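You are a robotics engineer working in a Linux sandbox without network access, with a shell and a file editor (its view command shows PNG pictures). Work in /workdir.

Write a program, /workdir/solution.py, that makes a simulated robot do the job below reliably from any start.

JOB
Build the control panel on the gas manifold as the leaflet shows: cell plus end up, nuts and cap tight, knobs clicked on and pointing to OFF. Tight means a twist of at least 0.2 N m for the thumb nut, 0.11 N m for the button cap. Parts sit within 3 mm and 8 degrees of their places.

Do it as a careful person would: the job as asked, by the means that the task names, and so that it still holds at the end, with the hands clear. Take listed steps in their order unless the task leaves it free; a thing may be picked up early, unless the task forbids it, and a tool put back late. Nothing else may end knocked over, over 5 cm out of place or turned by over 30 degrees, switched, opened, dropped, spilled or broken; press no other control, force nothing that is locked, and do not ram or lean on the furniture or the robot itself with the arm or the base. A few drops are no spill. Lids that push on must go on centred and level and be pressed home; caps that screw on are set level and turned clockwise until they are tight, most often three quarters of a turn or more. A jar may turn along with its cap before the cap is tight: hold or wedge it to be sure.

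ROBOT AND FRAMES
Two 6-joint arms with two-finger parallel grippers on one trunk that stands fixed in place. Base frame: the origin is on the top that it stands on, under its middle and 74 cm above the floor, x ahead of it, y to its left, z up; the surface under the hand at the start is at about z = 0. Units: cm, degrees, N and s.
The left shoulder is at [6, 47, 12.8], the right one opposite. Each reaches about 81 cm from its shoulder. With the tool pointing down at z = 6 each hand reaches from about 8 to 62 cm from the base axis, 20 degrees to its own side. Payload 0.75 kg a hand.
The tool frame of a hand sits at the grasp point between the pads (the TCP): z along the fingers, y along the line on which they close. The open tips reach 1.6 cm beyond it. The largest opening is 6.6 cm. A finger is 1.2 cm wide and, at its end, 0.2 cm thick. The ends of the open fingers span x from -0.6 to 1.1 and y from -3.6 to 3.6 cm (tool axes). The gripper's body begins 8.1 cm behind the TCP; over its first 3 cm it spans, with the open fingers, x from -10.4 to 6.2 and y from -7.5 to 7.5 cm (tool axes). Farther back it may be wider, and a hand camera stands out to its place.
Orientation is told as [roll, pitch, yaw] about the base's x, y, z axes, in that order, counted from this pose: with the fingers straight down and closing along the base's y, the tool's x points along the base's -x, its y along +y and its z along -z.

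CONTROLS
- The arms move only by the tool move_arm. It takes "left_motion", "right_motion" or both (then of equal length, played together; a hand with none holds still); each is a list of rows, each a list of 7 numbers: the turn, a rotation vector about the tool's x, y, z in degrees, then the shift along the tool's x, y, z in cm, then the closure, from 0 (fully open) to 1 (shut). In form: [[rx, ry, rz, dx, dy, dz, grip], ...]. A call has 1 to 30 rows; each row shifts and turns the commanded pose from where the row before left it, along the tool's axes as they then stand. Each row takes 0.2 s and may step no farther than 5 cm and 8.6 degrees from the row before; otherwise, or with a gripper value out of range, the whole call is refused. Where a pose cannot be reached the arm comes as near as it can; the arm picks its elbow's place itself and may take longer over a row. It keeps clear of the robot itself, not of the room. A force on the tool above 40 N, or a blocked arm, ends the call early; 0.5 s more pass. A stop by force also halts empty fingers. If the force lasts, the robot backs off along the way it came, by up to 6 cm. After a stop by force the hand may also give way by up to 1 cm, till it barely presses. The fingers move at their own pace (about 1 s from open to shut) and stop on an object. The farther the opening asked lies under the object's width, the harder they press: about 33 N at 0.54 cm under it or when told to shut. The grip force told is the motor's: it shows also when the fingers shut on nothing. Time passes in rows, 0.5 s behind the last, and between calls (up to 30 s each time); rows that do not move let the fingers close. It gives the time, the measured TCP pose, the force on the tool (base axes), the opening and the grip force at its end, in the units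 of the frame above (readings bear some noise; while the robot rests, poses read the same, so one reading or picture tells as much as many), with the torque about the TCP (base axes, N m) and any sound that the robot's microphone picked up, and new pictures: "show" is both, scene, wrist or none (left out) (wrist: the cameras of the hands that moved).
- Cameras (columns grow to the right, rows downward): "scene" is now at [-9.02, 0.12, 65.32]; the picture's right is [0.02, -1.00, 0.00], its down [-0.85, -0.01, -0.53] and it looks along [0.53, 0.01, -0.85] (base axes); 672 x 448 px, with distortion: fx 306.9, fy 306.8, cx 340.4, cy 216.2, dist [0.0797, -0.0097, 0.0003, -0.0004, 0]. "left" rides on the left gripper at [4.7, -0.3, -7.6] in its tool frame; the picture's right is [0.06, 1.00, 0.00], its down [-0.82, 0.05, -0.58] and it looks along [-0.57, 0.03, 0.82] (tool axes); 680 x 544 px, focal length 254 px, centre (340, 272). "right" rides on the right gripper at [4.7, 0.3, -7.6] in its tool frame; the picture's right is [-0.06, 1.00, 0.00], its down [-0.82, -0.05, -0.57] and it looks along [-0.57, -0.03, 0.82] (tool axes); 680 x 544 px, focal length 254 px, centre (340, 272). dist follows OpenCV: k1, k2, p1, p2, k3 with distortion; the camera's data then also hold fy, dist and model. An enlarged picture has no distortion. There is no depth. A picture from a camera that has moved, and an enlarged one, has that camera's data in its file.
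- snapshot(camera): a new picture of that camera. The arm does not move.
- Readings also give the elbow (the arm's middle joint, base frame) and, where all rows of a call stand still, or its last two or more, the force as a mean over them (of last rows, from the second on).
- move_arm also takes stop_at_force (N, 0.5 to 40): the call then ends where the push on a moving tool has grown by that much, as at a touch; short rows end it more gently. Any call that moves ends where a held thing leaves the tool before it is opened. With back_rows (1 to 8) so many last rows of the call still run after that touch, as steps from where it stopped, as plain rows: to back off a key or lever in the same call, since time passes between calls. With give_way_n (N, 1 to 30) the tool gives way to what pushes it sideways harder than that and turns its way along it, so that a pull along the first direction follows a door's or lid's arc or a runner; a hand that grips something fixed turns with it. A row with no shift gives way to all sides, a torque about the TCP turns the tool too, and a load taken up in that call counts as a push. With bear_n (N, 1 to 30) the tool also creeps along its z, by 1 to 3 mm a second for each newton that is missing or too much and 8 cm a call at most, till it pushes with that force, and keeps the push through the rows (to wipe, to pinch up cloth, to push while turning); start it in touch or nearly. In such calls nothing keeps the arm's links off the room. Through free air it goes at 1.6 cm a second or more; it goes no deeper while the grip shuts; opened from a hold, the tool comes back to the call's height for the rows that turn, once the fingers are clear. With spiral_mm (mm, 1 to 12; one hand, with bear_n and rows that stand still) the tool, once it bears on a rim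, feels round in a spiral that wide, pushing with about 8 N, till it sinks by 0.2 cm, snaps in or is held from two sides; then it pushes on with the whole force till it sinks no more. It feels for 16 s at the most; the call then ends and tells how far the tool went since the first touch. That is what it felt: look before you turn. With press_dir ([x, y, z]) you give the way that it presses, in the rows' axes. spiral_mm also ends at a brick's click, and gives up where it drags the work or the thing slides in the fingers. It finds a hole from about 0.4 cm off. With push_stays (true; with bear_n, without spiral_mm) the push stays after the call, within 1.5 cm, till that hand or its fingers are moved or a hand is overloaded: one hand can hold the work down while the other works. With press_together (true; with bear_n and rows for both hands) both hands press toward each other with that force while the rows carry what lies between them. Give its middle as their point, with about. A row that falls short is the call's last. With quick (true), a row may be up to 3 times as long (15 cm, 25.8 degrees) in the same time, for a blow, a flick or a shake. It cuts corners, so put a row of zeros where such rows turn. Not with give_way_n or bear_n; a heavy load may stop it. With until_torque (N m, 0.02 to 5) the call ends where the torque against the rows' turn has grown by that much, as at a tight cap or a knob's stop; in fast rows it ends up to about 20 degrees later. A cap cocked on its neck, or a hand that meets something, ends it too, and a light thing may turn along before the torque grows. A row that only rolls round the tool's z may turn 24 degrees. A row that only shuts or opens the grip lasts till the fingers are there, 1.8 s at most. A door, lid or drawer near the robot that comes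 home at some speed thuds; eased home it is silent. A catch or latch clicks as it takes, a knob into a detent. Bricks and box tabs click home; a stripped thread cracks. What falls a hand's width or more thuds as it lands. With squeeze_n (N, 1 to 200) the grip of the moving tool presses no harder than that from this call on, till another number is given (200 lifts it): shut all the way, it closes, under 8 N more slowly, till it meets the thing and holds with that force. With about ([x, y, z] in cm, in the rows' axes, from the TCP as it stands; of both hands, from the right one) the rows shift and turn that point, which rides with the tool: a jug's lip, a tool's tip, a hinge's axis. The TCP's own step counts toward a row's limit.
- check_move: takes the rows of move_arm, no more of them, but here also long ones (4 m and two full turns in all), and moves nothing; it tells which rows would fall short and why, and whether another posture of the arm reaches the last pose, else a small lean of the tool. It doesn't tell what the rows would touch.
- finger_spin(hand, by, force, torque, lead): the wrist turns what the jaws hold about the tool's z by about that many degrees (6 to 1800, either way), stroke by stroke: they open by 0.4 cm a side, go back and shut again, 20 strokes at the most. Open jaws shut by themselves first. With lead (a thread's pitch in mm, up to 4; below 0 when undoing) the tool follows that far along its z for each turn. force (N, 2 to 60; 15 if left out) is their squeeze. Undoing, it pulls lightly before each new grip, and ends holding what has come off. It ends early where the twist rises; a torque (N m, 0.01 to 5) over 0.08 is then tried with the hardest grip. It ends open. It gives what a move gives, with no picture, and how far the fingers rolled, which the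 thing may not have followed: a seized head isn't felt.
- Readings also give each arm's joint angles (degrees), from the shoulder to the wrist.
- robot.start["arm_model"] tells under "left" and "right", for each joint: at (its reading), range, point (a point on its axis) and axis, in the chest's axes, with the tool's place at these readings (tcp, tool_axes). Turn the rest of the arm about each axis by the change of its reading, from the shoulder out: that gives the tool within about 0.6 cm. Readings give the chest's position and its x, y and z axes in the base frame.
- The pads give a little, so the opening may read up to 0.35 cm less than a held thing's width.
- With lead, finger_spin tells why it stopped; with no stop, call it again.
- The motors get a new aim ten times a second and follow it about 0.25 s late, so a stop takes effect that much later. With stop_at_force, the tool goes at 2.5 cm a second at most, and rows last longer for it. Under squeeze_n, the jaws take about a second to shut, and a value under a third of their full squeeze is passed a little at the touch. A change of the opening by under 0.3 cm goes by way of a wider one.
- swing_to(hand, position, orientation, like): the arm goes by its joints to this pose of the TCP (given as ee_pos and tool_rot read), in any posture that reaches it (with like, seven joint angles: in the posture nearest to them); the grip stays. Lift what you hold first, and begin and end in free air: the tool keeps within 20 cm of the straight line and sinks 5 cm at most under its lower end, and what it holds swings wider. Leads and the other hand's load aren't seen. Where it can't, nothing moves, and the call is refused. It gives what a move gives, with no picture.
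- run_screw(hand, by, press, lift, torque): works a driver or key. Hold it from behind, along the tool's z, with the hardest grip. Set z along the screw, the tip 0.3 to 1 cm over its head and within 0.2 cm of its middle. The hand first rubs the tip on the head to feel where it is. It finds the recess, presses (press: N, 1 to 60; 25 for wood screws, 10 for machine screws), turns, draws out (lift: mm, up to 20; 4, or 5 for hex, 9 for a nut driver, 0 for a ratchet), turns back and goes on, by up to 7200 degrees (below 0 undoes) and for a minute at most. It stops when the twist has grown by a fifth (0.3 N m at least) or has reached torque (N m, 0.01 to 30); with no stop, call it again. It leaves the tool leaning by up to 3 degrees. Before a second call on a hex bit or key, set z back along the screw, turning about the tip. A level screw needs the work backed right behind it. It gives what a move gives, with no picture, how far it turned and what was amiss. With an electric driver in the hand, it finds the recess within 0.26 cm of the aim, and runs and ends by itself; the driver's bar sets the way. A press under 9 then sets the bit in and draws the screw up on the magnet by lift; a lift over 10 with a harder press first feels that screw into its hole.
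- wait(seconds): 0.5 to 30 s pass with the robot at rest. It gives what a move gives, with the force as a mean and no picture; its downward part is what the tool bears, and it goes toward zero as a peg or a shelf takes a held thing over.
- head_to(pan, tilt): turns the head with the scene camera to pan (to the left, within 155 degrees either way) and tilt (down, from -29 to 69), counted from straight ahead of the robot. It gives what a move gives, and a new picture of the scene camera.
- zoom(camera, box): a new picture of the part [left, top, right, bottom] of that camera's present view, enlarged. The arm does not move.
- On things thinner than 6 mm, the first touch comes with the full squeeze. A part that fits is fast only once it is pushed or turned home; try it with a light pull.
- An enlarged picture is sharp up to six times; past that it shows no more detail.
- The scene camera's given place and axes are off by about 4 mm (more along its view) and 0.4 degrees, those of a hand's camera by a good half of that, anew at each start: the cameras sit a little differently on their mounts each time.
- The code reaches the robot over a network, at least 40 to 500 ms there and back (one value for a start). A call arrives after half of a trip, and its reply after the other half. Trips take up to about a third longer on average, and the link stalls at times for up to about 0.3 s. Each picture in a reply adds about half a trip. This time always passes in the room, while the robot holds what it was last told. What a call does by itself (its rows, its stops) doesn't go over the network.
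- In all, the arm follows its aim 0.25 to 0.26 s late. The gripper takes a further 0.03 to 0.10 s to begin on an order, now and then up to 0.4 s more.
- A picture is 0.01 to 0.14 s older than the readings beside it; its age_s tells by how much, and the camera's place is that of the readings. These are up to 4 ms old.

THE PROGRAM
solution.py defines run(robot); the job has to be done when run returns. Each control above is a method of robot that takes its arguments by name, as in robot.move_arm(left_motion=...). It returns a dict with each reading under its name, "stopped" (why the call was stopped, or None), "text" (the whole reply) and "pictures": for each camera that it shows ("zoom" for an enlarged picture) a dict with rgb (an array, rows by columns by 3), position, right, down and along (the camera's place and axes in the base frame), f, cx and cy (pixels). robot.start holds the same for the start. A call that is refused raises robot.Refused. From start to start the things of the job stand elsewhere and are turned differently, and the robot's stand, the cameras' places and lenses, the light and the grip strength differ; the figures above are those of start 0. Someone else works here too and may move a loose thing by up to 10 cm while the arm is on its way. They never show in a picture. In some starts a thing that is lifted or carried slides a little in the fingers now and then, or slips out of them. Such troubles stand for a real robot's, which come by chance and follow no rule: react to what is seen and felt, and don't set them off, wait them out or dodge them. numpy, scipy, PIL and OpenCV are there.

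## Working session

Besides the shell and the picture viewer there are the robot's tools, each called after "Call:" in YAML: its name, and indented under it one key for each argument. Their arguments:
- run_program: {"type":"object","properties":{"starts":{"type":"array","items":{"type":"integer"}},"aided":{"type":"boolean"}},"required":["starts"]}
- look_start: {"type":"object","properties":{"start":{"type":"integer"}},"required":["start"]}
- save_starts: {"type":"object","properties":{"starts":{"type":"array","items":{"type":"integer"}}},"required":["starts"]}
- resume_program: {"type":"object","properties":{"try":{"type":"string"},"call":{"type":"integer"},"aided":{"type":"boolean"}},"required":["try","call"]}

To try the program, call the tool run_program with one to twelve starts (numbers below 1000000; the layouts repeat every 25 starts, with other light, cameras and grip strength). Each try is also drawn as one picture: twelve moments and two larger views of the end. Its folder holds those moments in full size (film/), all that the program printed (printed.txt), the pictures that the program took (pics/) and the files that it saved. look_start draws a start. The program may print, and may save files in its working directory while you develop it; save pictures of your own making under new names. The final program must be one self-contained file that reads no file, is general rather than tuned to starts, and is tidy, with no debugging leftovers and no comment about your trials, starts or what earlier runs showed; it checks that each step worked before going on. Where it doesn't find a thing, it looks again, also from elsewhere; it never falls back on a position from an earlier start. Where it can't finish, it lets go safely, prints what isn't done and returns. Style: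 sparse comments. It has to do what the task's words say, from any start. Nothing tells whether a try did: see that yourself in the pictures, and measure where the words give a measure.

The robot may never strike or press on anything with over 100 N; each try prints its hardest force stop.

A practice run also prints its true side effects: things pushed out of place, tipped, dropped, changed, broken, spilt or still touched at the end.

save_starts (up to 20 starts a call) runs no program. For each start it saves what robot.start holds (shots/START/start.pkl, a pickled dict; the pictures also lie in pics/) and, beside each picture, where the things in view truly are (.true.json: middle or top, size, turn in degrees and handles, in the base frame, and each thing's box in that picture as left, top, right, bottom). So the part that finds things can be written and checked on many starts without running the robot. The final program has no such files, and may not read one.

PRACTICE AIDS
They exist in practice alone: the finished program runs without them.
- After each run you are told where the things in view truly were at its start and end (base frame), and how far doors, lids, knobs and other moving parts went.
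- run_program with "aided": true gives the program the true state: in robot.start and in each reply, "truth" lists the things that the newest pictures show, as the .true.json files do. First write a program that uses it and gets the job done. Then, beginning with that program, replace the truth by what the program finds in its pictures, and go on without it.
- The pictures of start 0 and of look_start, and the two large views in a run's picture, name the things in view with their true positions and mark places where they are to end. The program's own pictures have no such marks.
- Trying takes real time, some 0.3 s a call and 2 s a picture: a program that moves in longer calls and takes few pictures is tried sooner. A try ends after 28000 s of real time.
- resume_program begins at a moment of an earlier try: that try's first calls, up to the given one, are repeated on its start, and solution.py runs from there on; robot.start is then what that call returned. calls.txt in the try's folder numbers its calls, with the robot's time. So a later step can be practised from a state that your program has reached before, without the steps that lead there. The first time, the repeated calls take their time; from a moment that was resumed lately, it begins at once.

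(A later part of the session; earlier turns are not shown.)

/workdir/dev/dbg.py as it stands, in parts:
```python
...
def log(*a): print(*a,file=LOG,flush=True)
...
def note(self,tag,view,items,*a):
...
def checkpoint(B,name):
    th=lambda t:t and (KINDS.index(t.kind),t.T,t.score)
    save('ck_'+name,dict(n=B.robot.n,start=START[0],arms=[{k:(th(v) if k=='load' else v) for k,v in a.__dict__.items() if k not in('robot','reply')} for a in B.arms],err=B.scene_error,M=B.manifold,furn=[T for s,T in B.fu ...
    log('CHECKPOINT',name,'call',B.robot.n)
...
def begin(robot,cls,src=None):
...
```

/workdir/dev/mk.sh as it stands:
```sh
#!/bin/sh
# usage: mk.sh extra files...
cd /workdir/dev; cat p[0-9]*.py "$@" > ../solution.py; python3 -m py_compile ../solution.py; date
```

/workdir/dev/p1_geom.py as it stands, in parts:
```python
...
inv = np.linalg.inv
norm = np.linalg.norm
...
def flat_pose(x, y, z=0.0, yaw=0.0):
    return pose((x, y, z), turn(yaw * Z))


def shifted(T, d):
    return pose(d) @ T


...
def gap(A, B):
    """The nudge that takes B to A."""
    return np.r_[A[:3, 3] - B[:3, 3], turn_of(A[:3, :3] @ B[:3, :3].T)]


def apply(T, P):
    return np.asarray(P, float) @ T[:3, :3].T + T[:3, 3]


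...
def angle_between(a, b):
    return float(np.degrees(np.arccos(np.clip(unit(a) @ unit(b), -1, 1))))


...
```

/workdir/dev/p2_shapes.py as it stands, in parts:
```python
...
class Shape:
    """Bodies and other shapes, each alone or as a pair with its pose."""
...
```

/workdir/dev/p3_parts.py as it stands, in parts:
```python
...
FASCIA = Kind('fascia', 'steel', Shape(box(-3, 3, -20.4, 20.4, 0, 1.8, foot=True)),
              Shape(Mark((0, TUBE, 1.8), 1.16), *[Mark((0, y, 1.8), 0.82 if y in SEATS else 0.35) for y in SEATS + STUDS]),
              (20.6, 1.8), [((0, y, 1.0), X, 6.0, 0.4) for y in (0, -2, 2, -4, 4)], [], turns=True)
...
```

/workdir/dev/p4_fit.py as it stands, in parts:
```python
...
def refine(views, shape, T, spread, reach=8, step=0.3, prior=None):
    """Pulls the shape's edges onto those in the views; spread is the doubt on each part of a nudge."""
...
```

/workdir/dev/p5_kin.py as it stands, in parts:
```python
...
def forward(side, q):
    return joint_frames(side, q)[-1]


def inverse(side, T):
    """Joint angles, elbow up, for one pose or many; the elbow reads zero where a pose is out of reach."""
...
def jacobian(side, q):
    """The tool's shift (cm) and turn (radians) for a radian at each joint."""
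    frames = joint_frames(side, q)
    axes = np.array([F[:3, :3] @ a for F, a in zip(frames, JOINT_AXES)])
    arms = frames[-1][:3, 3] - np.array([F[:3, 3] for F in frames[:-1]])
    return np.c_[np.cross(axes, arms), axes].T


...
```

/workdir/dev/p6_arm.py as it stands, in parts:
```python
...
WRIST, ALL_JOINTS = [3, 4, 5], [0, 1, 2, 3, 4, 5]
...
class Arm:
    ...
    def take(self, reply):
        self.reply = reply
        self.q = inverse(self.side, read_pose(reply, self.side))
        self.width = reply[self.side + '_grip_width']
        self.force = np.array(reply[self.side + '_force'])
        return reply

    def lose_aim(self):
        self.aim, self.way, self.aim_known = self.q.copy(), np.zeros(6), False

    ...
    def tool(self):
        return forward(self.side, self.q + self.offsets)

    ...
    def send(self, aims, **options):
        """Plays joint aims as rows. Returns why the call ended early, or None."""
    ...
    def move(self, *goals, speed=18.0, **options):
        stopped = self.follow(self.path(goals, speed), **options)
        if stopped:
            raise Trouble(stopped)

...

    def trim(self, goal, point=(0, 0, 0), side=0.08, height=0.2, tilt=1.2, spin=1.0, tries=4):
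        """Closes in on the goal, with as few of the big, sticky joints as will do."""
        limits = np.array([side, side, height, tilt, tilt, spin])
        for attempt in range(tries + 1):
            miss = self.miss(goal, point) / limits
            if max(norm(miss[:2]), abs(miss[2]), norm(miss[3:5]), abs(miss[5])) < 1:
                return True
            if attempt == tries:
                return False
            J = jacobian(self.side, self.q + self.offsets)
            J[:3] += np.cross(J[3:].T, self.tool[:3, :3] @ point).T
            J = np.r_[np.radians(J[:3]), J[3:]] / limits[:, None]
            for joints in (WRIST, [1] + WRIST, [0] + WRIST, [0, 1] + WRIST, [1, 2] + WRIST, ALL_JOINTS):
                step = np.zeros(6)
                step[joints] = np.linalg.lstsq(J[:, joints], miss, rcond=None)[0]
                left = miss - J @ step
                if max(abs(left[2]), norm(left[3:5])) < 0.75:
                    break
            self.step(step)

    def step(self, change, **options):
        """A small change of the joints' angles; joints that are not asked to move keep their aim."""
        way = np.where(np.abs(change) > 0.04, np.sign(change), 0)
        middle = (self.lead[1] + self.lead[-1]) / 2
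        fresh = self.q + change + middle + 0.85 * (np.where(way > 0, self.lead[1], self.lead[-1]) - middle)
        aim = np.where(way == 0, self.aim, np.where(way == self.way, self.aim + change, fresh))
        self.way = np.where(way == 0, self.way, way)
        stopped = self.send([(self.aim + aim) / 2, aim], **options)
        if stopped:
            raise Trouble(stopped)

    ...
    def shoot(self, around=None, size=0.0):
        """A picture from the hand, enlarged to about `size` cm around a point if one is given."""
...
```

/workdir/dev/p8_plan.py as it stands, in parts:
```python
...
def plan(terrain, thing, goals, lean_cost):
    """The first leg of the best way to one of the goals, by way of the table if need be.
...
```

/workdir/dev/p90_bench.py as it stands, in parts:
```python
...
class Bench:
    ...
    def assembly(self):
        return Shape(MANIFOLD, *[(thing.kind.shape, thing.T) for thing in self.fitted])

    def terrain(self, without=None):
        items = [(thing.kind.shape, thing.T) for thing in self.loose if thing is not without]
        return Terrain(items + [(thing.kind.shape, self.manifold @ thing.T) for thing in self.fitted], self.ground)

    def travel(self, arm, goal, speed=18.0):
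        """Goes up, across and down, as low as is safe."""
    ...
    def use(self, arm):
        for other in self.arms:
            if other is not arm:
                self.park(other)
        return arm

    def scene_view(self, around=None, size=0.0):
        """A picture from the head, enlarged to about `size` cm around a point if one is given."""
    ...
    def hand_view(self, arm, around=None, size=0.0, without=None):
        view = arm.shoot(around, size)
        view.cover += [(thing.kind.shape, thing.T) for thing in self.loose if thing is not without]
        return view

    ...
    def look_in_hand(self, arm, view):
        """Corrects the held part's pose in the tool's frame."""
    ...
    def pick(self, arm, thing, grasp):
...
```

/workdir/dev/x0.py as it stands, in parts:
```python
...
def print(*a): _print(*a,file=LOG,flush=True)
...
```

```bash
cd /workdir/dev && cat p90_bench.py dbg.py e1.py; cat mont.py
```

```text
# ---------------------------------------------------------------- the bench

FURNITURE = ((LEAFLET, (15.5, 2), (5, 8, 9)), (CARTON, (24, -44), (6, 8, 12)),
             (BOARD, (-8.3, -30.7), (5, 5, 6)), (BLOCK, (10, -27.5), (5, 5, 6)))
CALIBRATION_LOOKS = ((12, 0, 10), (14, -50, 0), (10, 45, 20), (6, 90, 25), (12, 90, 0), (14, 135, 0), (12, 180, 10))
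SMALL_PARTS = [VALVE, NUT, RING, KNOB, CELL, CAP]


class Bench:
    """What stands where, and the ways to look at it, take it and put it down."""

    def __init__(self, robot):
        self.robot = robot
        self.arms = [Arm(robot, 'left'), Arm(robot, 'right')]
        self.first = robot.start['pictures']['scene']
        self.mat = mat_colour(self.first)
        self.scene_error = np.eye(4)
        self.manifold, self.furniture, self.loose, self.fitted = None, [], [], []
        self.ground = Terrain([(STAND, np.eye(4))])

    def assembly(self):
        return Shape(MANIFOLD, *[(thing.kind.shape, thing.T) for thing in self.fitted])

    def terrain(self, without=None):
        items = [(thing.kind.shape, thing.T) for thing in self.loose if thing is not without]
        return Terrain(items + [(thing.kind.shape, self.manifold @ thing.T) for thing in self.fitted], self.ground)

    def travel(self, arm, goal, speed=18.0):
        """Goes up, across and down, as low as is safe."""
        if not arm.aim_known:
            arm.set_aim()
        terrain, start = self.terrain(), arm.tool
        points, floor = finger_points(round(max(arm.width, OPEN * (1 - arm.closure)), 1)), 6.0
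        if arm.load:
            points, floor = np.r_[points, apply(arm.load.T, arm.load.kind.shape.cloud(0.6))], 2.0
        lowest = min(apply(T, points)[:, 2].min() - T[2, 3] for T in (start, goal))
        level = max(start[2, 3], goal[2, 3], floor - lowest)
        for extra, via in itertools.product((0, 1, 2, 3.5, 5, 7, 10, 14, 19), (False, True)):
            ends = [start, *[pose((24, SHOULDER_Y[arm.side] / 2, 0), goal[:3, :3])] * via, goal]
            way = [arm.raised(T, level + extra - T[2, 3]) for T in ends]
            poses = np.array([forward(arm.side, q) for A, B in zip(way, way[1:]) for q in arm.straight(A, B, 0.8)])
            if (all(arm.reaches(T) for T in way[1:]) and terrain.room(poses, points, 1.0).min() >= 0.8
                    and terrain.room(poses, PALM.cloud(2.0), 1.5).min() > 0.8):
                first, last = (arm.raised(T, min(4, level + extra - T[2, 3])) for T in (start, goal))
                bends = [[T] * int(norm(T[:2, 3] - U[:2, 3]) > 0.2) for T, U in ((first, way[0]), (last, way[-1]))]
                return arm.move(*bends[0], *way, *bends[1], goal, speed=speed)
        raise Trouble('no free way')

    def park(self, arm):
        goal = pose((27, SHOULDER_Y[arm.side], 24), tool_axes(0))
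        if norm(arm.tool[:3, 3] - goal[:3, 3]) > 3:
            self.travel(arm, goal)

    def use(self, arm):
        for other in self.arms:
            if other is not arm:
                self.park(other)
        return arm

    def scene_view(self, around=None, size=0.0):
        """A picture from the head, enlarged to about `size` cm around a point if one is given."""
        if around is None:
            picture = self.robot.snapshot(camera='scene')['pictures']['scene']
        else:
            picture = enlarge(self.robot, 'scene', self.first, apply(inv(camera_of(self.first)), around), size)
        view = View(picture, self.scene_error @ camera_of(picture))
        view.mat = self.mat
        return view

    def set_up(self):
        """Finds the manifold and the furniture, and calibrates both arms on the manifold."""
        for arm in self.arms:
            self.park(arm)
        whole = self.scene_view()
        fit = find_fixed(whole, MANIFOLD, flat_pose(36, 0), (14, 14, 12))
        if fit.share < 0.7:
            raise Trouble('the manifold is not to be seen')
        self.furniture = [(shape, find_fixed(whole, shape, fit.T @ flat_pose(*near), spans).T)
                          for shape, near, spans in FURNITURE]
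        self.manifold = fit.T
        self.ground = Terrain([(STAND, np.eye(4)), (MANIFOLD, fit.T)] + self.furniture)
        calibration = Calibration(self.arms, fit.T)
        for arm, s in zip(self.arms, (1, -1)):
            fingers_seen = False
            for y, yaw, lean in CALIBRATION_LOOKS:
                if not fingers_seen:
                    fingers_seen = calibration.see_fingers(arm, arm.shoot(apply(arm.tool, (0, 0, 1)), 8))
                point = apply(calibration.manifold, (0, s * y, 3))
                goal = arm.looking_at(point, -s * yaw, lean, 22)
                if arm.reaches(goal, 3):
                    self.travel(arm, goal)
                    calibration.see_manifold(arm, arm.shoot(point, 30), MANIFOLD)
            if calibration.count(arm) < 3:
                raise Trouble(f'the {arm.side} arm could not be calibrated')
            self.park(arm)
        self.manifold = calibration.manifold
        self.scene_error = self.manifold @ inv(fit.T)
        self.furniture = [(shape, self.scene_error @ T) for shape, T in self.furniture]
        self.ground = Terrain([(STAND, np.eye(4)), (MANIFOLD, self.manifold)] + self.furniture)

    def survey(self):
        for arm in self.arms:
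            self.park(arm)
        tiles = [self.scene_view((x, y, 0), size) for x, size in ((50, 48), (18, 40)) for y in (29, -29)]
        fixed = [(STAND, np.eye(4)), (self.assembly(), self.manifold)] + self.furniture
        self.loose = []
        if not any(thing.kind is FASCIA for thing in self.fitted):
            self.loose = [find_fascia(self.scene_view(), tiles)]
        self.loose += find_parts(tiles, SMALL_PARTS, fixed + [(thing.kind.shape, thing.T) for thing in self.loose])

    def hand_view(self, arm, around=None, size=0.0, without=None):
        view = arm.shoot(around, size)
        view.cover += [(thing.kind.shape, thing.T) for thing in self.loose if thing is not without]
        return view

    def look_again(self, arm, thing, span):
        """Corrects a loose part's pose from the hand; it has to be about where and how it was."""
        kind = thing.kind
        view = self.hand_view(arm, thing.middle, 2 * (kind.radius + span) + 2, thing)
        view.cover.append((self.assembly(), self.manifold))
        guesses = [nudged(thing.T, np.r_[0, 0, 0, 0, 0, a]) for a in ((0, -10, 10) if kind is VALVE else (0,))]
        found = identify(view, kind, guesses, span, [1, 1, 0.15, 0.01, 0.01, 10])
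        self.note('look', view, [(kind.shape, found.T)], kind.name, round(found.score, 2), gap(found.T, thing.T))
        if found.score < 1.0:
            raise Trouble(f'the {kind.name} is not where it was')
        before, thing.T = thing.T, found.T
        return before

    def look_in_hand(self, arm, view):
        """Corrects the held part's pose in the tool's frame."""
        load = arm.load
        fit = settle(view.seen_from(view.tool), load.kind, load.T, [0.25, 0.05, 0.2, 1.5, 5, 4], 0.35)
        self.note('hand', view, [(load.kind.shape, view.tool @ fit.T)], round(fit.share, 2), gap(fit.T, load.T))
        if fit.share > 0.5:
            load.T = fit.T
        return fit.share > 0.5

    def pick(self, arm, thing, grasp):
        kind = thing.kind
        arm.closure = 1 - grasp.opening / OPEN
        self.travel(arm, arm.raised(thing.T @ grasp.T, 6.5))
        self.look_again(arm, thing, 1.5)
        arm.move(arm.raised(thing.T @ grasp.T, 5), arm.raised(thing.T @ grasp.T, 2.2), speed=8)
        self.look_again(arm, thing, 0.5)
        goal = thing.T @ grasp.T
        arm.move(goal, speed=4, stop_at_force=14)
        arm.trim(goal, 1.3 * Z)
        self.note('at', None, None, inv(goal)[:3, :3] @ arm.miss(goal, 1.3 * Z)[:3])
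        arm.set_width(0)
        self.note('width', None, None, arm.width, arm.reply[arm.side + '_gripper_force'], arm.force)
        if abs(arm.width + 0.15 - grasp.width) > 0.4:
            raise Trouble(f'the grip missed the {kind.name}')
        held = inv(arm.tool) @ thing.T
        centre = apply(held @ grasp.T, (0, 0, 1.2))
        arm.load = Thing(kind, shifted(held, -centre[1] * Y))
        self.loose.remove(thing)
        arm.move(arm.raised(arm.tool, 2.0), speed=6)
        self.look_in_hand(arm, arm.shoot(apply(arm.tool, arm.load.middle), 8))

    def set_down(self, arm, T, grasp):
        """Stands the held part on the table."""
        load = arm.load
        self.travel(arm, arm.raised(T @ inv(load.T), 1.5), speed=14)
        self.look_in_hand(arm, arm.shoot(apply(arm.tool, load.middle), 8))
        goal = T @ inv(load.T)
        arm.move(shifted(goal, 0.5 * Z), speed=4)
        arm.trim(shifted(goal, 0.5 * Z), load.T[:3, 3], side=0.3, tilt=0.7)
        for k in range(6):
            arm.move(shifted(arm.tool, -0.25 * Z), speed=2, free=False) if k == 0 else arm.send([inverse(arm.side, shifted(forward(arm.side, arm.aim), -0.15 * Z))] * 3)
            self.note('down', None, None, (arm.tool @ load.T)[:3, 3] - T[:3, 3], arm.force)
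            if arm.force[2] > 4:
                break
        thing = Thing(load.kind, arm.tool @ load.T)
        arm.set_width(grasp.opening)
        arm.load = None
        arm.move(arm.raised(arm.tool, 4), speed=6)
        self.loose.append(thing)
        self.look_again(arm, thing, 0.6)
        return thing

    def sight_site(self, arm, site, guess):
        """Where a place on the manifold lies, as the hand's camera sees it."""
        view = self.hand_view(arm, guess[:3, 3], 19)
        if arm.load:
            view.cover.append((arm.load.kind.shape, view.tool @ arm.load.T))
        shape = Shape((self.assembly(), inv(site)))
        fit = refine([view], shape, guess, [0.3, 0.3, 0.3, 0.4, 0.4, 0.5], reach=9, step=0.2)
        self.note('site', view, [(shape, fit.T)], round(fit.share, 2), gap(fit.T, self.manifold @ site))
        if fit.share < 0.5:
            raise Trouble('the manifold does not look as it should')
        return fit.T

    def line_up(self, arm, site, height):
        """Brings the held part to `height` over its place, and gives the place as last seen."""
        load, seen = arm.load, self.manifold @ site
        self.travel(arm, arm.raised(seen @ inv(load.T), height + 1.8), speed=14)
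        seen = self.sight_site(arm, site, seen)
        self.look_in_hand(arm, arm.shoot(apply(arm.tool, load.middle), 8))
        arm.move(shifted(seen @ inv(load.T), height * Z), speed=3)
        seen = self.sight_site(arm, site, seen)
        goal = shifted(seen @ inv(load.T), height * Z)
        self.note('miss', None, None, arm.miss(goal, load.T[:3, 3]))
        arm.trim(goal, load.T[:3, 3], side=0.06, height=0.25)
        self.note('trimmed', None, None, arm.miss(goal, load.T[:3, 3]))
        return seen


import pickle, time, traceback
from PIL import Image, ImageDraw
np.set_printoptions(precision=2, suppress=True, linewidth=220)
LOG=open('log.txt','w'); COUNT=[0]
def log(*a): print(*a,file=LOG,flush=True)
def save(name,obj): pickle.dump(obj,open(name+'.pkl','wb'))
def lite(view):
    v=copy.copy(view); v.maps={}; d=dict(v.__dict__); d.pop('tones'); d['cover']=[]; return d
def note(self,tag,view,items,*a):
    t=max(arm.reply['t'] for arm in self.arms)
    if view is None: return log('%6.1f    '%t,tag,*a)
    COUNT[0]+=1; log('%6.1f #%03d'%(t,COUNT[0]),tag,*a)
    im=view.rgb.copy()
    for (shape,T),col in zip(items,itertools.cycle([(0,255,255),(255,0,255),(255,255,0)])):
        P,D,w=view.edges(shape,T,min(.3,4/view.scale_at(T[:3,3])))
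        for u in view.project(apply(T,P)).round().astype(int): im[u[1],u[0]]=col
    Image.fromarray(im[::-1,::-1] if hasattr(view,'q') else im).save('n%03d.jpg'%COUNT[0],quality=92)
    if KEEP: save('n%03d'%COUNT[0],(tag,lite(view),[T for s,T in items]))
Bench.note=note; KEEP=True
KINDS=SMALL_PARTS+[FASCIA]
class Spy:
    def __init__(s,r): s.r=r; s.n=0; s.start=r.start; s.Refused=r.Refused; s.talk=False
    def __getattr__(s,k):
        f=getattr(s.r,k)
        def g(**a):
            s.n+=1; rep=f(**a)
            if s.talk or rep.get('stopped') or rep.get('sound') or k=='finger_spin' or 'bear_n' in a:
                log('       call',s.n,k,{x:y for x,y in a.items() if 'motion' not in x},{x:y for x,y in rep.items() if y is not None and x not in('text','pictures','t','truth') and not x.startswith(('left_','right_','chest','head'))})
            return rep
        return g
def checkpoint(B,name):
    th=lambda t:t and (KINDS.index(t.kind),t.T,t.score)
    save('ck_'+name,dict(n=B.robot.n,start=START[0],arms=[{k:(th(v) if k=='load' else v) for k,v in a.__dict__.items() if k not in('robot','reply')} for a in B.arms],err=B.scene_error,M=B.manifold,furn=[T for s,T in B.furniture],loose=[th(t) for t in B.loose],fitted=[th(t) for t in B.fitted]))
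    log('CHECKPOINT',name,'call',B.robot.n)
START=[None]
def begin(robot,cls,src=None):
    spy=Spy(robot)
    if src is None:
        START[0]=dict(robot.start); return cls(spy)
    c=pickle.load(open('/workdir/runs/'+src+'.pkl','rb')); START[0]=spy.start=c['start']; spy.n=c['n']; B=cls(spy); th=lambda t:t and Thing(KINDS[t[0]],t[1],t[2])
    for a,d in zip(B.arms,c['arms']): a.__dict__.update(d); a.load=th(d['load']); a.take(robot.start)
    B.scene_error,B.manifold=c['err'],c['M']; B.furniture=[(f[0],T) for f,T in zip(FURNITURE,c['furn'])]; B.loose=[th(t) for t in c['loose']]; B.fitted=[th(t) for t in c['fitted']]
    B.ground=Terrain([(STAND,np.eye(4)),(MANIFOLD,B.manifold)]+B.furniture); return B
def rel(arm,seen): return gap(arm.tool@arm.load.T,seen)
def bear(arm,n=1,**o):
    down=arm.tool[:3,:3].T@-Z
    arm.take(arm.robot.move_arm(**{arm.side+'_motion':[[0,0,0,0,0,0,arm.closure]]*n},press_dir=down.tolist(),**o)); arm.lose_aim()
def run(robot):
    B=begin(robot,Bench); B.set_up(); B.survey(); checkpoint(B,'set')
    log([(t.kind.name[-4:],round(float(t.score),1),round(t.T[2,2])) for t in B.loose])
    sites=[flat_pose(0,y,2.1) for y in SEATS]
    for k in range(8):
      if not sites: break
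      try:
        goals=[B.manifold@s for s in sites]
        ths=[t for t in B.loose if t.kind is VALVE]; th=ths[-1]
        h,g,T,fin=plan(B.terrain(th),th,goals,1.5); arm=B.use(B.arms[h]); log('PLAN',h,th.middle,T[:3,3],fin,'lean',angle_between((T@g.T)[:3,2],-Z))
        B.pick(arm,th,g)
        if not fin: B.set_down(arm,T,g); continue
        site=sites.pop([x is T for x in goals].index(True))
        seen=B.line_up(arm,site,1.55)
        if len(sites)%2:
            for i in range(9):
                arm.send([inverse(arm.side,shifted(forward(arm.side,arm.aim),-.3*Z*(2 if i==0 else 1)))]*3); log('   step',rel(arm,seen),arm.force)
                if arm.force[2]>12: break
            if rel(arm,seen)[2]>.3: bear(arm,2,bear_n=10,spiral_mm=4); log('   spiral',rel(arm,seen),arm.force)
        else:
            bear(arm,2,bear_n=10,spiral_mm=4); log('   spiral',rel(arm,seen),arm.force)
        seen=B.sight_site(arm,site,seen); B.look_in_hand(arm,arm.shoot(apply(arm.tool,arm.load.middle),8)); log('   seated',rel(arm,seen),'tool',arm.tool[:3,:3].T@rel(arm,seen)[:3])
        arm.set_width(g.opening); arm.load=None; arm.move(arm.raised(arm.tool,5),speed=6,free=False)
        B.fitted.append(Thing(VALVE,site)); B.sight_site(arm,site,seen)
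      except Trouble as e:
        log('TROUBLE',e); log(traceback.format_exc()[-400:]); break
    checkpoint(B,'valves')
import sys, numpy as np
from PIL import Image, ImageDraw
def mont(files,cols,scale=1.0,out='/tmp/a.png'):
    ims=[Image.open(f).convert('RGB') if isinstance(f,str) else Image.fromarray(f) for f in files]
    w=int(max(i.width for i in ims)*scale);h=int(max(i.height for i in ims)*scale)
    rows=(len(ims)+cols-1)//cols
    M=Image.new('RGB',(w*cols,h*rows))
    for k,i in enumerate(ims):
        i=i.resize((int(i.width*scale),int(i.height*scale)),Image.LANCZOS)
        if isinstance(files[k],str): ImageDraw.Draw(i).text((3,3),files[k].split('/')[-1],fill=(255,255,0))
        M.paste(i,(k%cols*w,k//cols*h))
    M.save(out)
if __name__=='__main__':
    mont(sys.argv[3:],int(sys.argv[1]),float(sys.argv[2]))
```

View /workdir/start0/pics/000_scene.png

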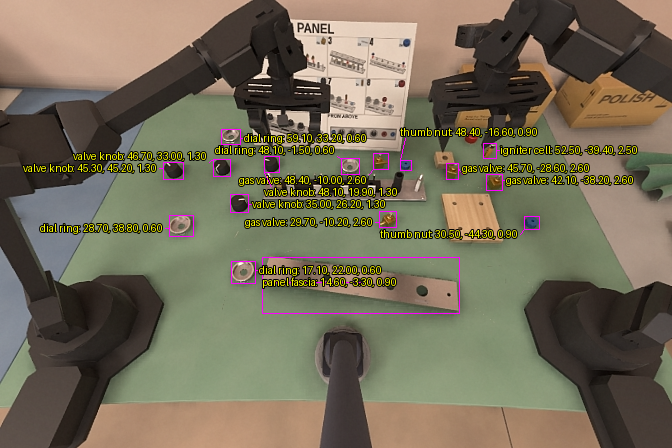

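```bash
cd /workdir && ls runs | tr '\n' ' '; ls runs/002*/ | head -30; ls runs/002*/pics | head -40; ls /workdir; ls /workdir/dev
```

```text
002_start0 003_start0 004_start0 005_start0 006_start0 007_start0 008_start0 008_start1 008_start3 009_start0 009_start26 010_start0 011_start13 011_start2 011_start5 012_start13 012_start2 013_start0 013_start13 calls.txt
film
film.png
pics
printed.txt
solution.py
z1.png
z2.png
z3.png
000_left.json
000_left.png
000_right.json
000_right.png
000_scene.json
000_scene.png
001_zoom.json
001_zoom.png
002_zoom.json
002_zoom.png
003_zoom.json
003_zoom.png
__pycache__
dev
pics
runs
shots
solution.py
start0
Ms.pkl
ba0.py
dbg.py
devlib.py
dims.py
e1.py
fing.py
fitdims.py
fitparts.py
kin.pkl
kin.py
kin2.py
mk.sh
mont.py
p1_geom.py
p2_shapes.py
p3_parts.py
p4_fit.py
p5_kin.py
p6_arm.py
p70_calib.py
p71_find.py
p8_plan.py
p90_bench.py
t1.py
t2.py
t3.py
t4.py
x0.py
```

```bash
cd /workdir && python3 -c "
from PIL import Image
for f in ['z1','z2','z3']: print(Image.open('runs/002_start0/%s.png'%f).size)
"; python3 dev/mont.py 2 1.0 runs/002_start0/z1.png runs/002_start0/z2.png runs/002_start0/z3.png; cat runs/013_start0/log.txt | tail -40 | cut -c1-260
```

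```text
(672, 448)
(680, 544)
(680, 544)
   step [-0.05 -0.42  0.9  -1.19  0.33  0.02] [0.7 4.3 9.5]
   step [-0.01 -0.38  0.9  -1.02  0.21  0.13] [ 0.   4.1 10.8]
   step [-0.01 -0.36  0.9  -0.93  0.21 -0.02] [-0.8 -0.6  8.9]
   step [ 0.06 -0.28  0.91 -0.61 -0.11  0.09] [ 0.1  3.3 11.2]
   step [ 0.07 -0.27  0.91 -0.37 -0.33  0.16] [ 0.1  4.4 12.7]
       call 117 move_arm {'press_dir': [-0.5117664191429099, -0.009210510202042591, 0.8590752579020429], 'bear_n': 10, 'spiral_mm': 4} {'stopped': 'stopped in row 2 (right hand): it sank and bears again, or is held from two sides; the commanded pose is now the
   spiral [-0.01  0.04  0.05 -0.16 -0.14 -0.14] [-1.6 -4.9 -1.2]
 245.0 #025 site 0.88 [-0.16  0.08 -0.16  0.33 -0.19  0.27]
 245.0 #026 hand 0.92 [-0.01  0.02 -0.04 -0.37 -0.44 -0.17]
   seated [-0.02  0.06  0.07 -0.69  0.28 -0.19] tool [ 0.02 -0.06 -0.07]
 249.9 #027 site 0.85 [-0.12  0.1  -0.1   0.15 -0.15  0.21]
PLAN 1 [ 41.86 -38.23   2.6 ] [25.5 -0.3  0. ] False lean 0.0
 258.3 #028 look valve 1.71 [ 0.08  0.28 -0.25 -0.    0.   -0.05]
 261.4 #029 look valve 1.72 [-0.03  0.01 -0.02 -0.    0.    0.06]
 269.5     at [ 0.15 -0.02  0.2 ]
 270.8     width 2.33 32.6 [ 1.4  1.1 -0.1]
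 272.5 #030 hand 0.92 [ 0.04  0.01 -0.03 -0.3  -0.11  0.6 ]
 278.4 #031 hand 0.92 [-0.    0.    0.01 -0.09  0.24 -0.14]
 287.2     down [-0.09  0.16 -0.05] [-1.6 -3.7  3.1]
 288.7     down [-0.09  0.17 -0.05] [-0.6 -3.1  3.6]
 290.2     down [-0.07  0.21 -0.08] [ 0.5 -0.8 10.2]
 293.6 #032 look valve 1.65 [ 0.04  0.01 -0.03  0.   -0.   -0.16]
PLAN 0 [25.48 -0.09  2.48] [40.01 13.9   2.1 ] True lean 2.844488842177923e-05
 305.5 #033 look valve 1.72 [-0.01 -0.01  0.13 -0.   -0.   -0.11]
 308.4 #034 look valve 1.69 [ 0.01  0.02  0.03 -0.   -0.    0.02]
 311.5     at [-0.07 -0.01  0.02]
 312.8     width 2.33 33.2 [-1.7  3.4  0.9]
 314.5 #035 hand 0.92 [ 0.03 -0.02 -0.01  0.85 -0.27 -0.34]
 319.0 #036 site 0.9 [ 0.11  0.05 -0.03 -0.2   0.26 -0.14]
 319.0 #037 hand 0.89 [ 0.02  0.   -0.02 -0.14  0.09 -0.08]
 322.3 #038 site 0.92 [ 0.09  0.04 -0.03 -0.33  0.34 -0.23]
 322.3     miss [ 0.11  0.05  0.31 -0.48 -0.12 -0.27]
 328.2     trimmed [ 0.02  0.06  0.07  0.73 -0.05 -0.06]
       call 167 move_arm {'press_dir': [-0.010010980388084165, 0.0015178751217844798, 0.9999487368494367], 'bear_n': 10, 'spiral_mm': 4} {'stopped': 'stopped in row 2 (left hand): it sank and bears again, or is held from two sides; the commanded pose is now th
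   spiral [ 0.03 -0.14  0.01 -1.86 -2.24 -0.05] [ 1.3 -0.7  3.7]
 341.6 #039 site 0.89 [ 0.07  0.03 -0.03 -0.28  0.16 -0.26]
 341.6 #040 hand 0.87 [ 0.09  0.06 -0.07 -2.1   1.79  0.23]
   seated [-0.05 -0.07  0.07  0.19 -0.26 -0.24] tool [ 0.05 -0.07 -0.07]
 346.6 #041 site 0.79 [ 0.11  0.02 -0.04 -0.28  0.21 -0.15]
CHECKPOINT valves call 172
```

View /tmp/a.png

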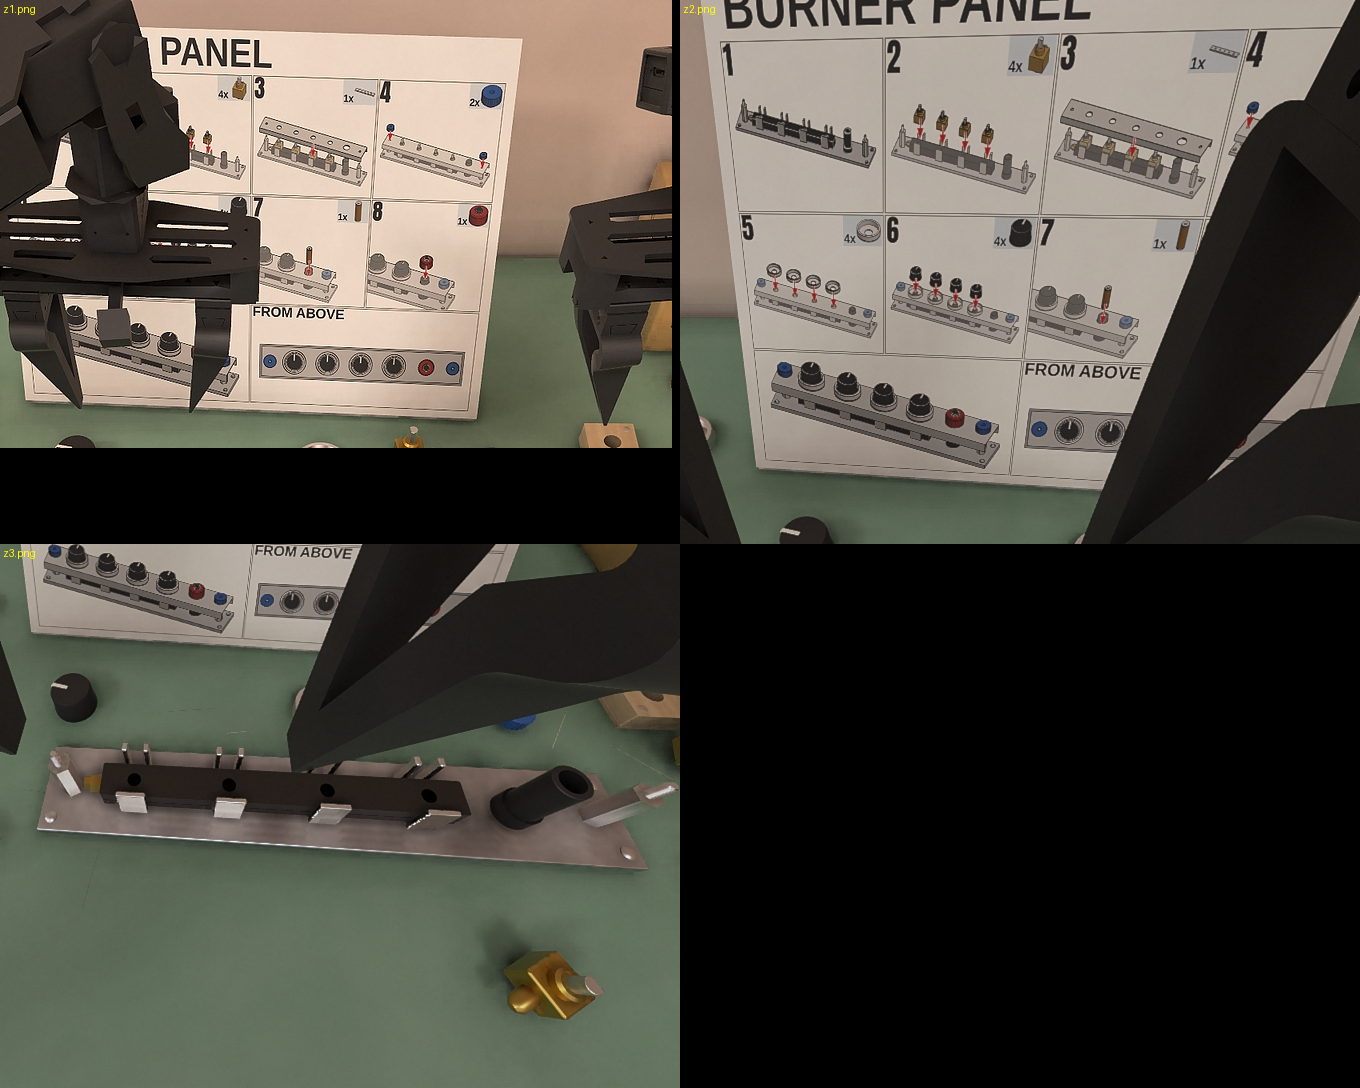

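```bash
cd /workdir/dev && python3 - <<'E'
import re
s=open('p6_arm.py').read()
a=s.index('    def trim('); b=s.index('    def step(')
s=s[:a]+'''    def trim(self, goal, point=(0, 0, 0), side=0.08, height=0.2, tilt=1.2, spin=1.0):
        """Closes in on the goal, with as few of the big, sticky joints as will do, and at last with none."""
        limits = np.array([side, side, height, tilt, tilt, spin])
        for attempt in range(6):
            miss = self.miss(goal, point) / limits
            if attempt >= 3:
                miss[2:5] = 0
            if max(norm(miss[:2]), abs(miss[2]), norm(miss[3:5]), abs(miss[5])) < 1:
                return
            J = jacobian(self.side, self.q + self.offsets)
            J[:3] += np.cross(J[3:].T, self.tool[:3, :3] @ point).T
            J = np.r_[np.radians(J[:3]), J[3:]] / limits[:, None]
            for joints in (WRIST, [1] + WRIST, [0] + WRIST, [0, 1] + WRIST, [1, 2] + WRIST, ALL_JOINTS):
                step = np.zeros(6)
                step[joints] = np.linalg.lstsq(J[:, joints], miss, rcond=None)[0]
                left = miss - J @ step
                if max(abs(left[2]), norm(left[3:5])) < 0.75 or attempt >= 3:
                    break
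            self.step(step)

'''+s[b:]
open('p6_arm.py','w').write(s)
s=open('dbg.py').read()
s=s.replace("""{x:y for x,y in rep.items() if y is not None and x not in('text','pictures','t','truth') and not x.startswith(('left_','right_','chest','head'))})""","""{x:y for x,y in rep.items() if y is not None and x not in('text','pictures','t','truth') and not x.startswith(('left_','right_','chest','head')) and 'joints allow' not in x})""")
s=s.replace("log('       call',s.n,k,{x:y for x,y in a.items() if 'motion' not in x}","log('       call',s.n,k,{x:y for x,y in a.items() if 'motion' not in x and x not in('press_dir','hand','about')}")
s+='''
def rel(arm,seen): return gap(arm.tool@arm.load.T,seen)
def bear(arm,n=1,**o):
    down=arm.tool[:3,:3].T@-Z
    arm.take(arm.robot.move_arm(**{arm.side+'_motion':[[0,0,0,0,0,0,arm.closure]]*n},press_dir=down.tolist(),**o)); arm.lose_aim()
'''
open('dbg.py','w').write(s)
E
cat > e2.py <<'E'
def run(robot):
  B=begin(robot,Bench,'013_start0/ck_valves')
  try:
    th=[t for t in B.loose if t.kind is FASCIA][0]
    site=flat_pose(0,0,3.55)
    h,g,T,fin=plan(B.terrain(th),th,[B.manifold@site],3); arm=B.use(B.arms[h]); log('PLAN',h,th.middle,T[:3,3],fin,'lean',angle_between((T@g.T)[:3,2],-Z),g.T)
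    B.pick(arm,th,g)
    def inhand():
        v=arm.shoot(); B.look_in_hand(arm,v); return v
    inhand()
    checkpoint(B,'fascia_held')
    seen=B.manifold@site
    def both(tag):
        v=B.hand_view(arm); B.look_in_hand(arm,v)
        v.cover.append((FASCIA.shape,v.tool@arm.load.T))
        shape=Shape((B.assembly(),inv(site)))
        fit=refine([v],shape,B.manifold@site,[.3,.3,.3,.4,.4,.5],reach=5,step=.2)
        B.note(tag,v,[(shape,fit.T),(FASCIA.shape,v.tool@arm.load.T)],round(fit.share,2),gap(fit.T,B.manifold@site),'rel',rel(arm,fit.T))
        return fit.T
    def scene(tag):
        v=B.scene_view(seen[:3,3],32)
        B.note(tag,v,[(B.assembly(),B.manifold),(FASCIA.shape,arm.tool@arm.load.T)] if arm.load else [(B.assembly(),B.manifold)])
    B.travel(arm,seen@flat_pose(-8,0,5.5)@inv(arm.load.T),speed=12)
    s1=both('side'); scene('scene')
    arm.move(seen@flat_pose(0,0,5.0)@inv(arm.load.T),speed=6); both('over'); 
    seen=s1
    arm.move(seen@flat_pose(0,0,3.0)@inv(arm.load.T),speed=3); log(rel(arm,seen))
    arm.trim(seen@flat_pose(0,0,3.0)@inv(arm.load.T),arm.load.T[:3,3],side=.05,height=.3,tilt=.6,spin=.15); log('trim',rel(arm,seen))
    arm.move(shifted(arm.tool,(2.0-rel(arm,seen)[2])*Z),speed=2,free=False); log(rel(arm,seen),arm.force)
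    arm.trim(seen@flat_pose(0,0,2.0)@inv(arm.load.T),arm.load.T[:3,3],side=.05,height=.3,tilt=.8,spin=.15); log('trim',rel(arm,seen))
    both('low'); scene('scene')
    v=B.hand_view(arm,apply(arm.tool,(-4,0,0)),14); B.note('z',v,[])
    checkpoint(B,'fascia_low')
    for i in range(9):
        arm.send([inverse(arm.side,shifted(forward(arm.side,arm.aim),-.3*Z))]*3); log('   step',rel(arm,seen),arm.force,arm.reply[arm.side+'_torque'])
        if arm.force[2]>12: break
    both('down'); scene('scene')
    checkpoint(B,'fascia_down')
  except Trouble as e:
    log('TROUBLE',e); log(traceback.format_exc()[-600:])
E
./mk.sh dbg.py e2.py
```

```text
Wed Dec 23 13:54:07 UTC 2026
```

Call:
resume_program:
  try: "013_start0"
  call: 172

```text
start 0: the program ran to its end; ended at 407 s after 38 calls; force stops 0; side effects: cp fascia is still touched; picture: runs/014_start0/film.png
truly, at the start (base frame, cm): panel fascia middle [14.6, -3.3, 0.9], turned -97.0 degrees; gas valve middle [29.7, -10.2, 2.6], turned 29.0 degrees; dial ring middle [48.1, -1.5, 0.6], turned -49.0 degrees; gas valve middle [45.7, -28.6, 2.6], turned -113.0 degrees; dial ring middle [28.7, 38.8, 0.6], turned 140.0 degrees; gas valve middle [48.4, -10.0, 2.6], turned -171.0 degrees; dial ring middle [59.1, 33.2, 0.6], turned -121.0 degrees; gas valve middle [42.1, -38.2, 2.6], turned -78.0 degrees; dial ring middle [17.1, 22.0, 0.6], turned 159.0 degrees; igniter cell middle [52.5, -39.4, 2.5], turned 121.0 degrees; valve knob middle [48.1, 19.9, 1.3], turned -12.0 degrees; valve knob middle [45.3, 45.2, 1.3], turned -44.0 degrees; valve knob middle [46.7, 33.0, 1.3], turned 67.0 degrees; valve knob middle [35.0, 26.2, 1.3], turned -170.0 degrees; thumb nut middle [48.4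, -16.6, 0.9], turned 50.0 degrees; thumb nut middle [30.5, -44.3, 0.9], turned -135.0 degrees
truly, at the end (base frame, cm): panel fascia middle [40.1, -0.2, 4.5], turned -90.0 degrees; gas valve middle [40.9, -6.9, 4.7], turned -90.0 degrees; dial ring middle [48.1, -1.5, 0.6], turned -49.0 degrees; gas valve middle [40.9, 6.8, 4.7], turned -90.0 degrees; dial ring middle [28.7, 38.8, 0.6], turned 140.0 degrees; gas valve middle [40.9, 0.0, 4.7], turned -89.0 degrees; dial ring middle [59.1, 33.2, 0.6], turned -121.0 degrees; gas valve middle [40.9, 13.5, 4.7], turned -90.0 degrees; dial ring middle [17.1, 22.0, 0.6], turned 159.0 degrees; valve knob middle [48.1, 19.9, 1.3], turned -12.0 degrees; valve knob middle [45.3, 45.2, 1.3], turned -44.0 degrees; valve knob middle [46.7, 33.0, 1.3], turned 67.0 degrees; valve knob middle [35.0, 26.2, 1.3], turned -170.0 degrees; thumb nut middle [48.4, -16.6, 0.9], turned 50.0 degrees; thumb nut middle [30.5, -44.3, 0.9], turned -135.0 degrees; burner panel leaflet middle [64.7, 4.6, 13.3], turned -93.0 degrees
```

```bash
cd /workdir/runs/014_start0 && cat log.txt | cut -c1-220; ls; python3 /workdir/dev/mont.py 3 0.8 n00[2-9].jpg n01*.jpg
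```

```text
PLAN 1 [14.46 -3.18  0.9 ] [40.18  0.3   3.55] True lean 2.844488842177923e-05 [[-0.   -1.    0.    0.  ]
 [-1.    0.    0.   -3.85]
 [-0.    0.   -1.    2.2 ]
 [ 0.    0.    0.    1.  ]]
 358.9 #001 look fascia 1.84 [ 0.11  0.15  0.05  0.   -0.    0.05]
 361.8 #002 look fascia 1.83 [-0.07 -0.04  0.01  0.   -0.    0.02]
 365.9     at [-0.04 -0.01 -0.07]
 367.7     width 5.96 32.9 [1.1 2.  8.2]
 369.5 #003 hand 0.83 [-0.03  0.01  0.04 -0.22 -0.59 -0.07]
 369.5 #004 hand 0.99 [ 0.   -0.01  0.   -0.02  0.22  0.08]
CHECKPOINT fascia_held call 184
 375.1 #005 hand 0.94 [ 0.01 -0.    0.01  0.28  0.12 -0.02]
 375.1 #006 side 0.89 [-0.07  0.12 -0.08 -0.02 -0.11 -0.12] rel [-7.47 -0.51  4.78 -0.63  0.07  0.22]
 375.1 #007 scene
 379.2 #008 hand 0.99 [-0.01 -0.01  0.01  0.02  0.05  0.06]
 379.2 #009 over 0.0 [0. 0. 0. 0. 0. 0.] rel [-0.45  0.21  4.82 -0.17  0.13 -0.35]
[ 0.06 -0.04  2.81 -0.37  0.05 -0.16]
trim [ 0.02  0.04  2.29 -0.06  0.32  0.06]
[-0.05 -0.    1.95 -0.05  0.42  0.07] [ 2.3  3.2 -2.9]
trim [-0.05 -0.    1.95 -0.05  0.42  0.07]
 389.9 #010 hand 0.98 [-0.    0.    0.01 -0.06  0.08  0.01]
 389.9 #011 low 0.0 [0. 0. 0. 0. 0. 0.] rel [-0.12  0.12  1.87 -0.15  0.38 -0.05]
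 389.9 #012 scene
 389.9 #013 z
CHECKPOINT fascia_low call 199
   step [-0.03  0.05  1.92 -0.04  0.37  0.07] [ 2.3  3.4 -2.6] [-0.2, 0.03, 0.04]
   step [-0.01  0.07  1.79  0.06  0.36  0.08] [ 2.3  2.1 -2.8] [-0.19, 0.07, 0.02]
   step [-0.05  0.05  1.44  0.06  0.37  0.09] [ 1.3  2.3 -2.9] [-0.25, 0.04, 0.02]
   step [-0.01  0.06  1.4   0.15  0.26  0.1 ] [ 1.6 -0.6 -1.5] [-0.19, 0.07, 0.03]
   step [-0.    0.07  1.01  0.25  0.15  0.12] [ 2.   2.7 -1.6] [-0.2, 0.01, 0.02]
   step [-0.02  0.08  0.69  0.25  0.15  0.13] [ 2.   1.5 -2.6] [-0.2, 0.06, -0.01]
   step [-0.09  0.03  0.39  0.15  0.16  0.14] [ 2.4  1.8 -2.1] [-0.18, 0.06, -0.04]
   step [-0.12 -0.05 -0.04  0.15  0.16  0.16] [ 4.2  3.  -2.1] [-0.2, 0.04, 0.0]
   step [-0.12 -0.05 -0.06  0.25  0.15  0.16] [2.8 3.9 6.7] [-0.29, -0.01, 0.02]
 405.3 #014 hand 0.88 [0.01 0.   0.01 0.01 0.09 0.  ]
 405.3 #015 down 0.84 [-0.07  0.12 -0.18  0.14  0.06  0.01] rel [-0.12 -0.05  0.03 -0.   -0.02  0.03]
 405.3 #016 scene
CHECKPOINT fascia_down call 210
calls.txt
ck_fascia_down.pkl
ck_fascia_held.pkl
ck_fascia_low.pkl
film
film.png
log.txt
n001.jpg
n001.pkl
n002.jpg
n002.pkl
n003.jpg
n003.pkl
n004.jpg
n004.pkl
n005.jpg
n005.pkl
n006.jpg
n006.pkl
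n007.jpg
n007.pkl
n008.jpg
n008.pkl
n009.jpg
n009.pkl
n010.jpg
n010.pkl
n011.jpg
n011.pkl
n012.jpg
n012.pkl
n013.jpg
n013.pkl
n014.jpg
n014.pkl
n015.jpg
n015.pkl
n016.jpg
n016.pkl
pics
printed.txt
solution.py
```

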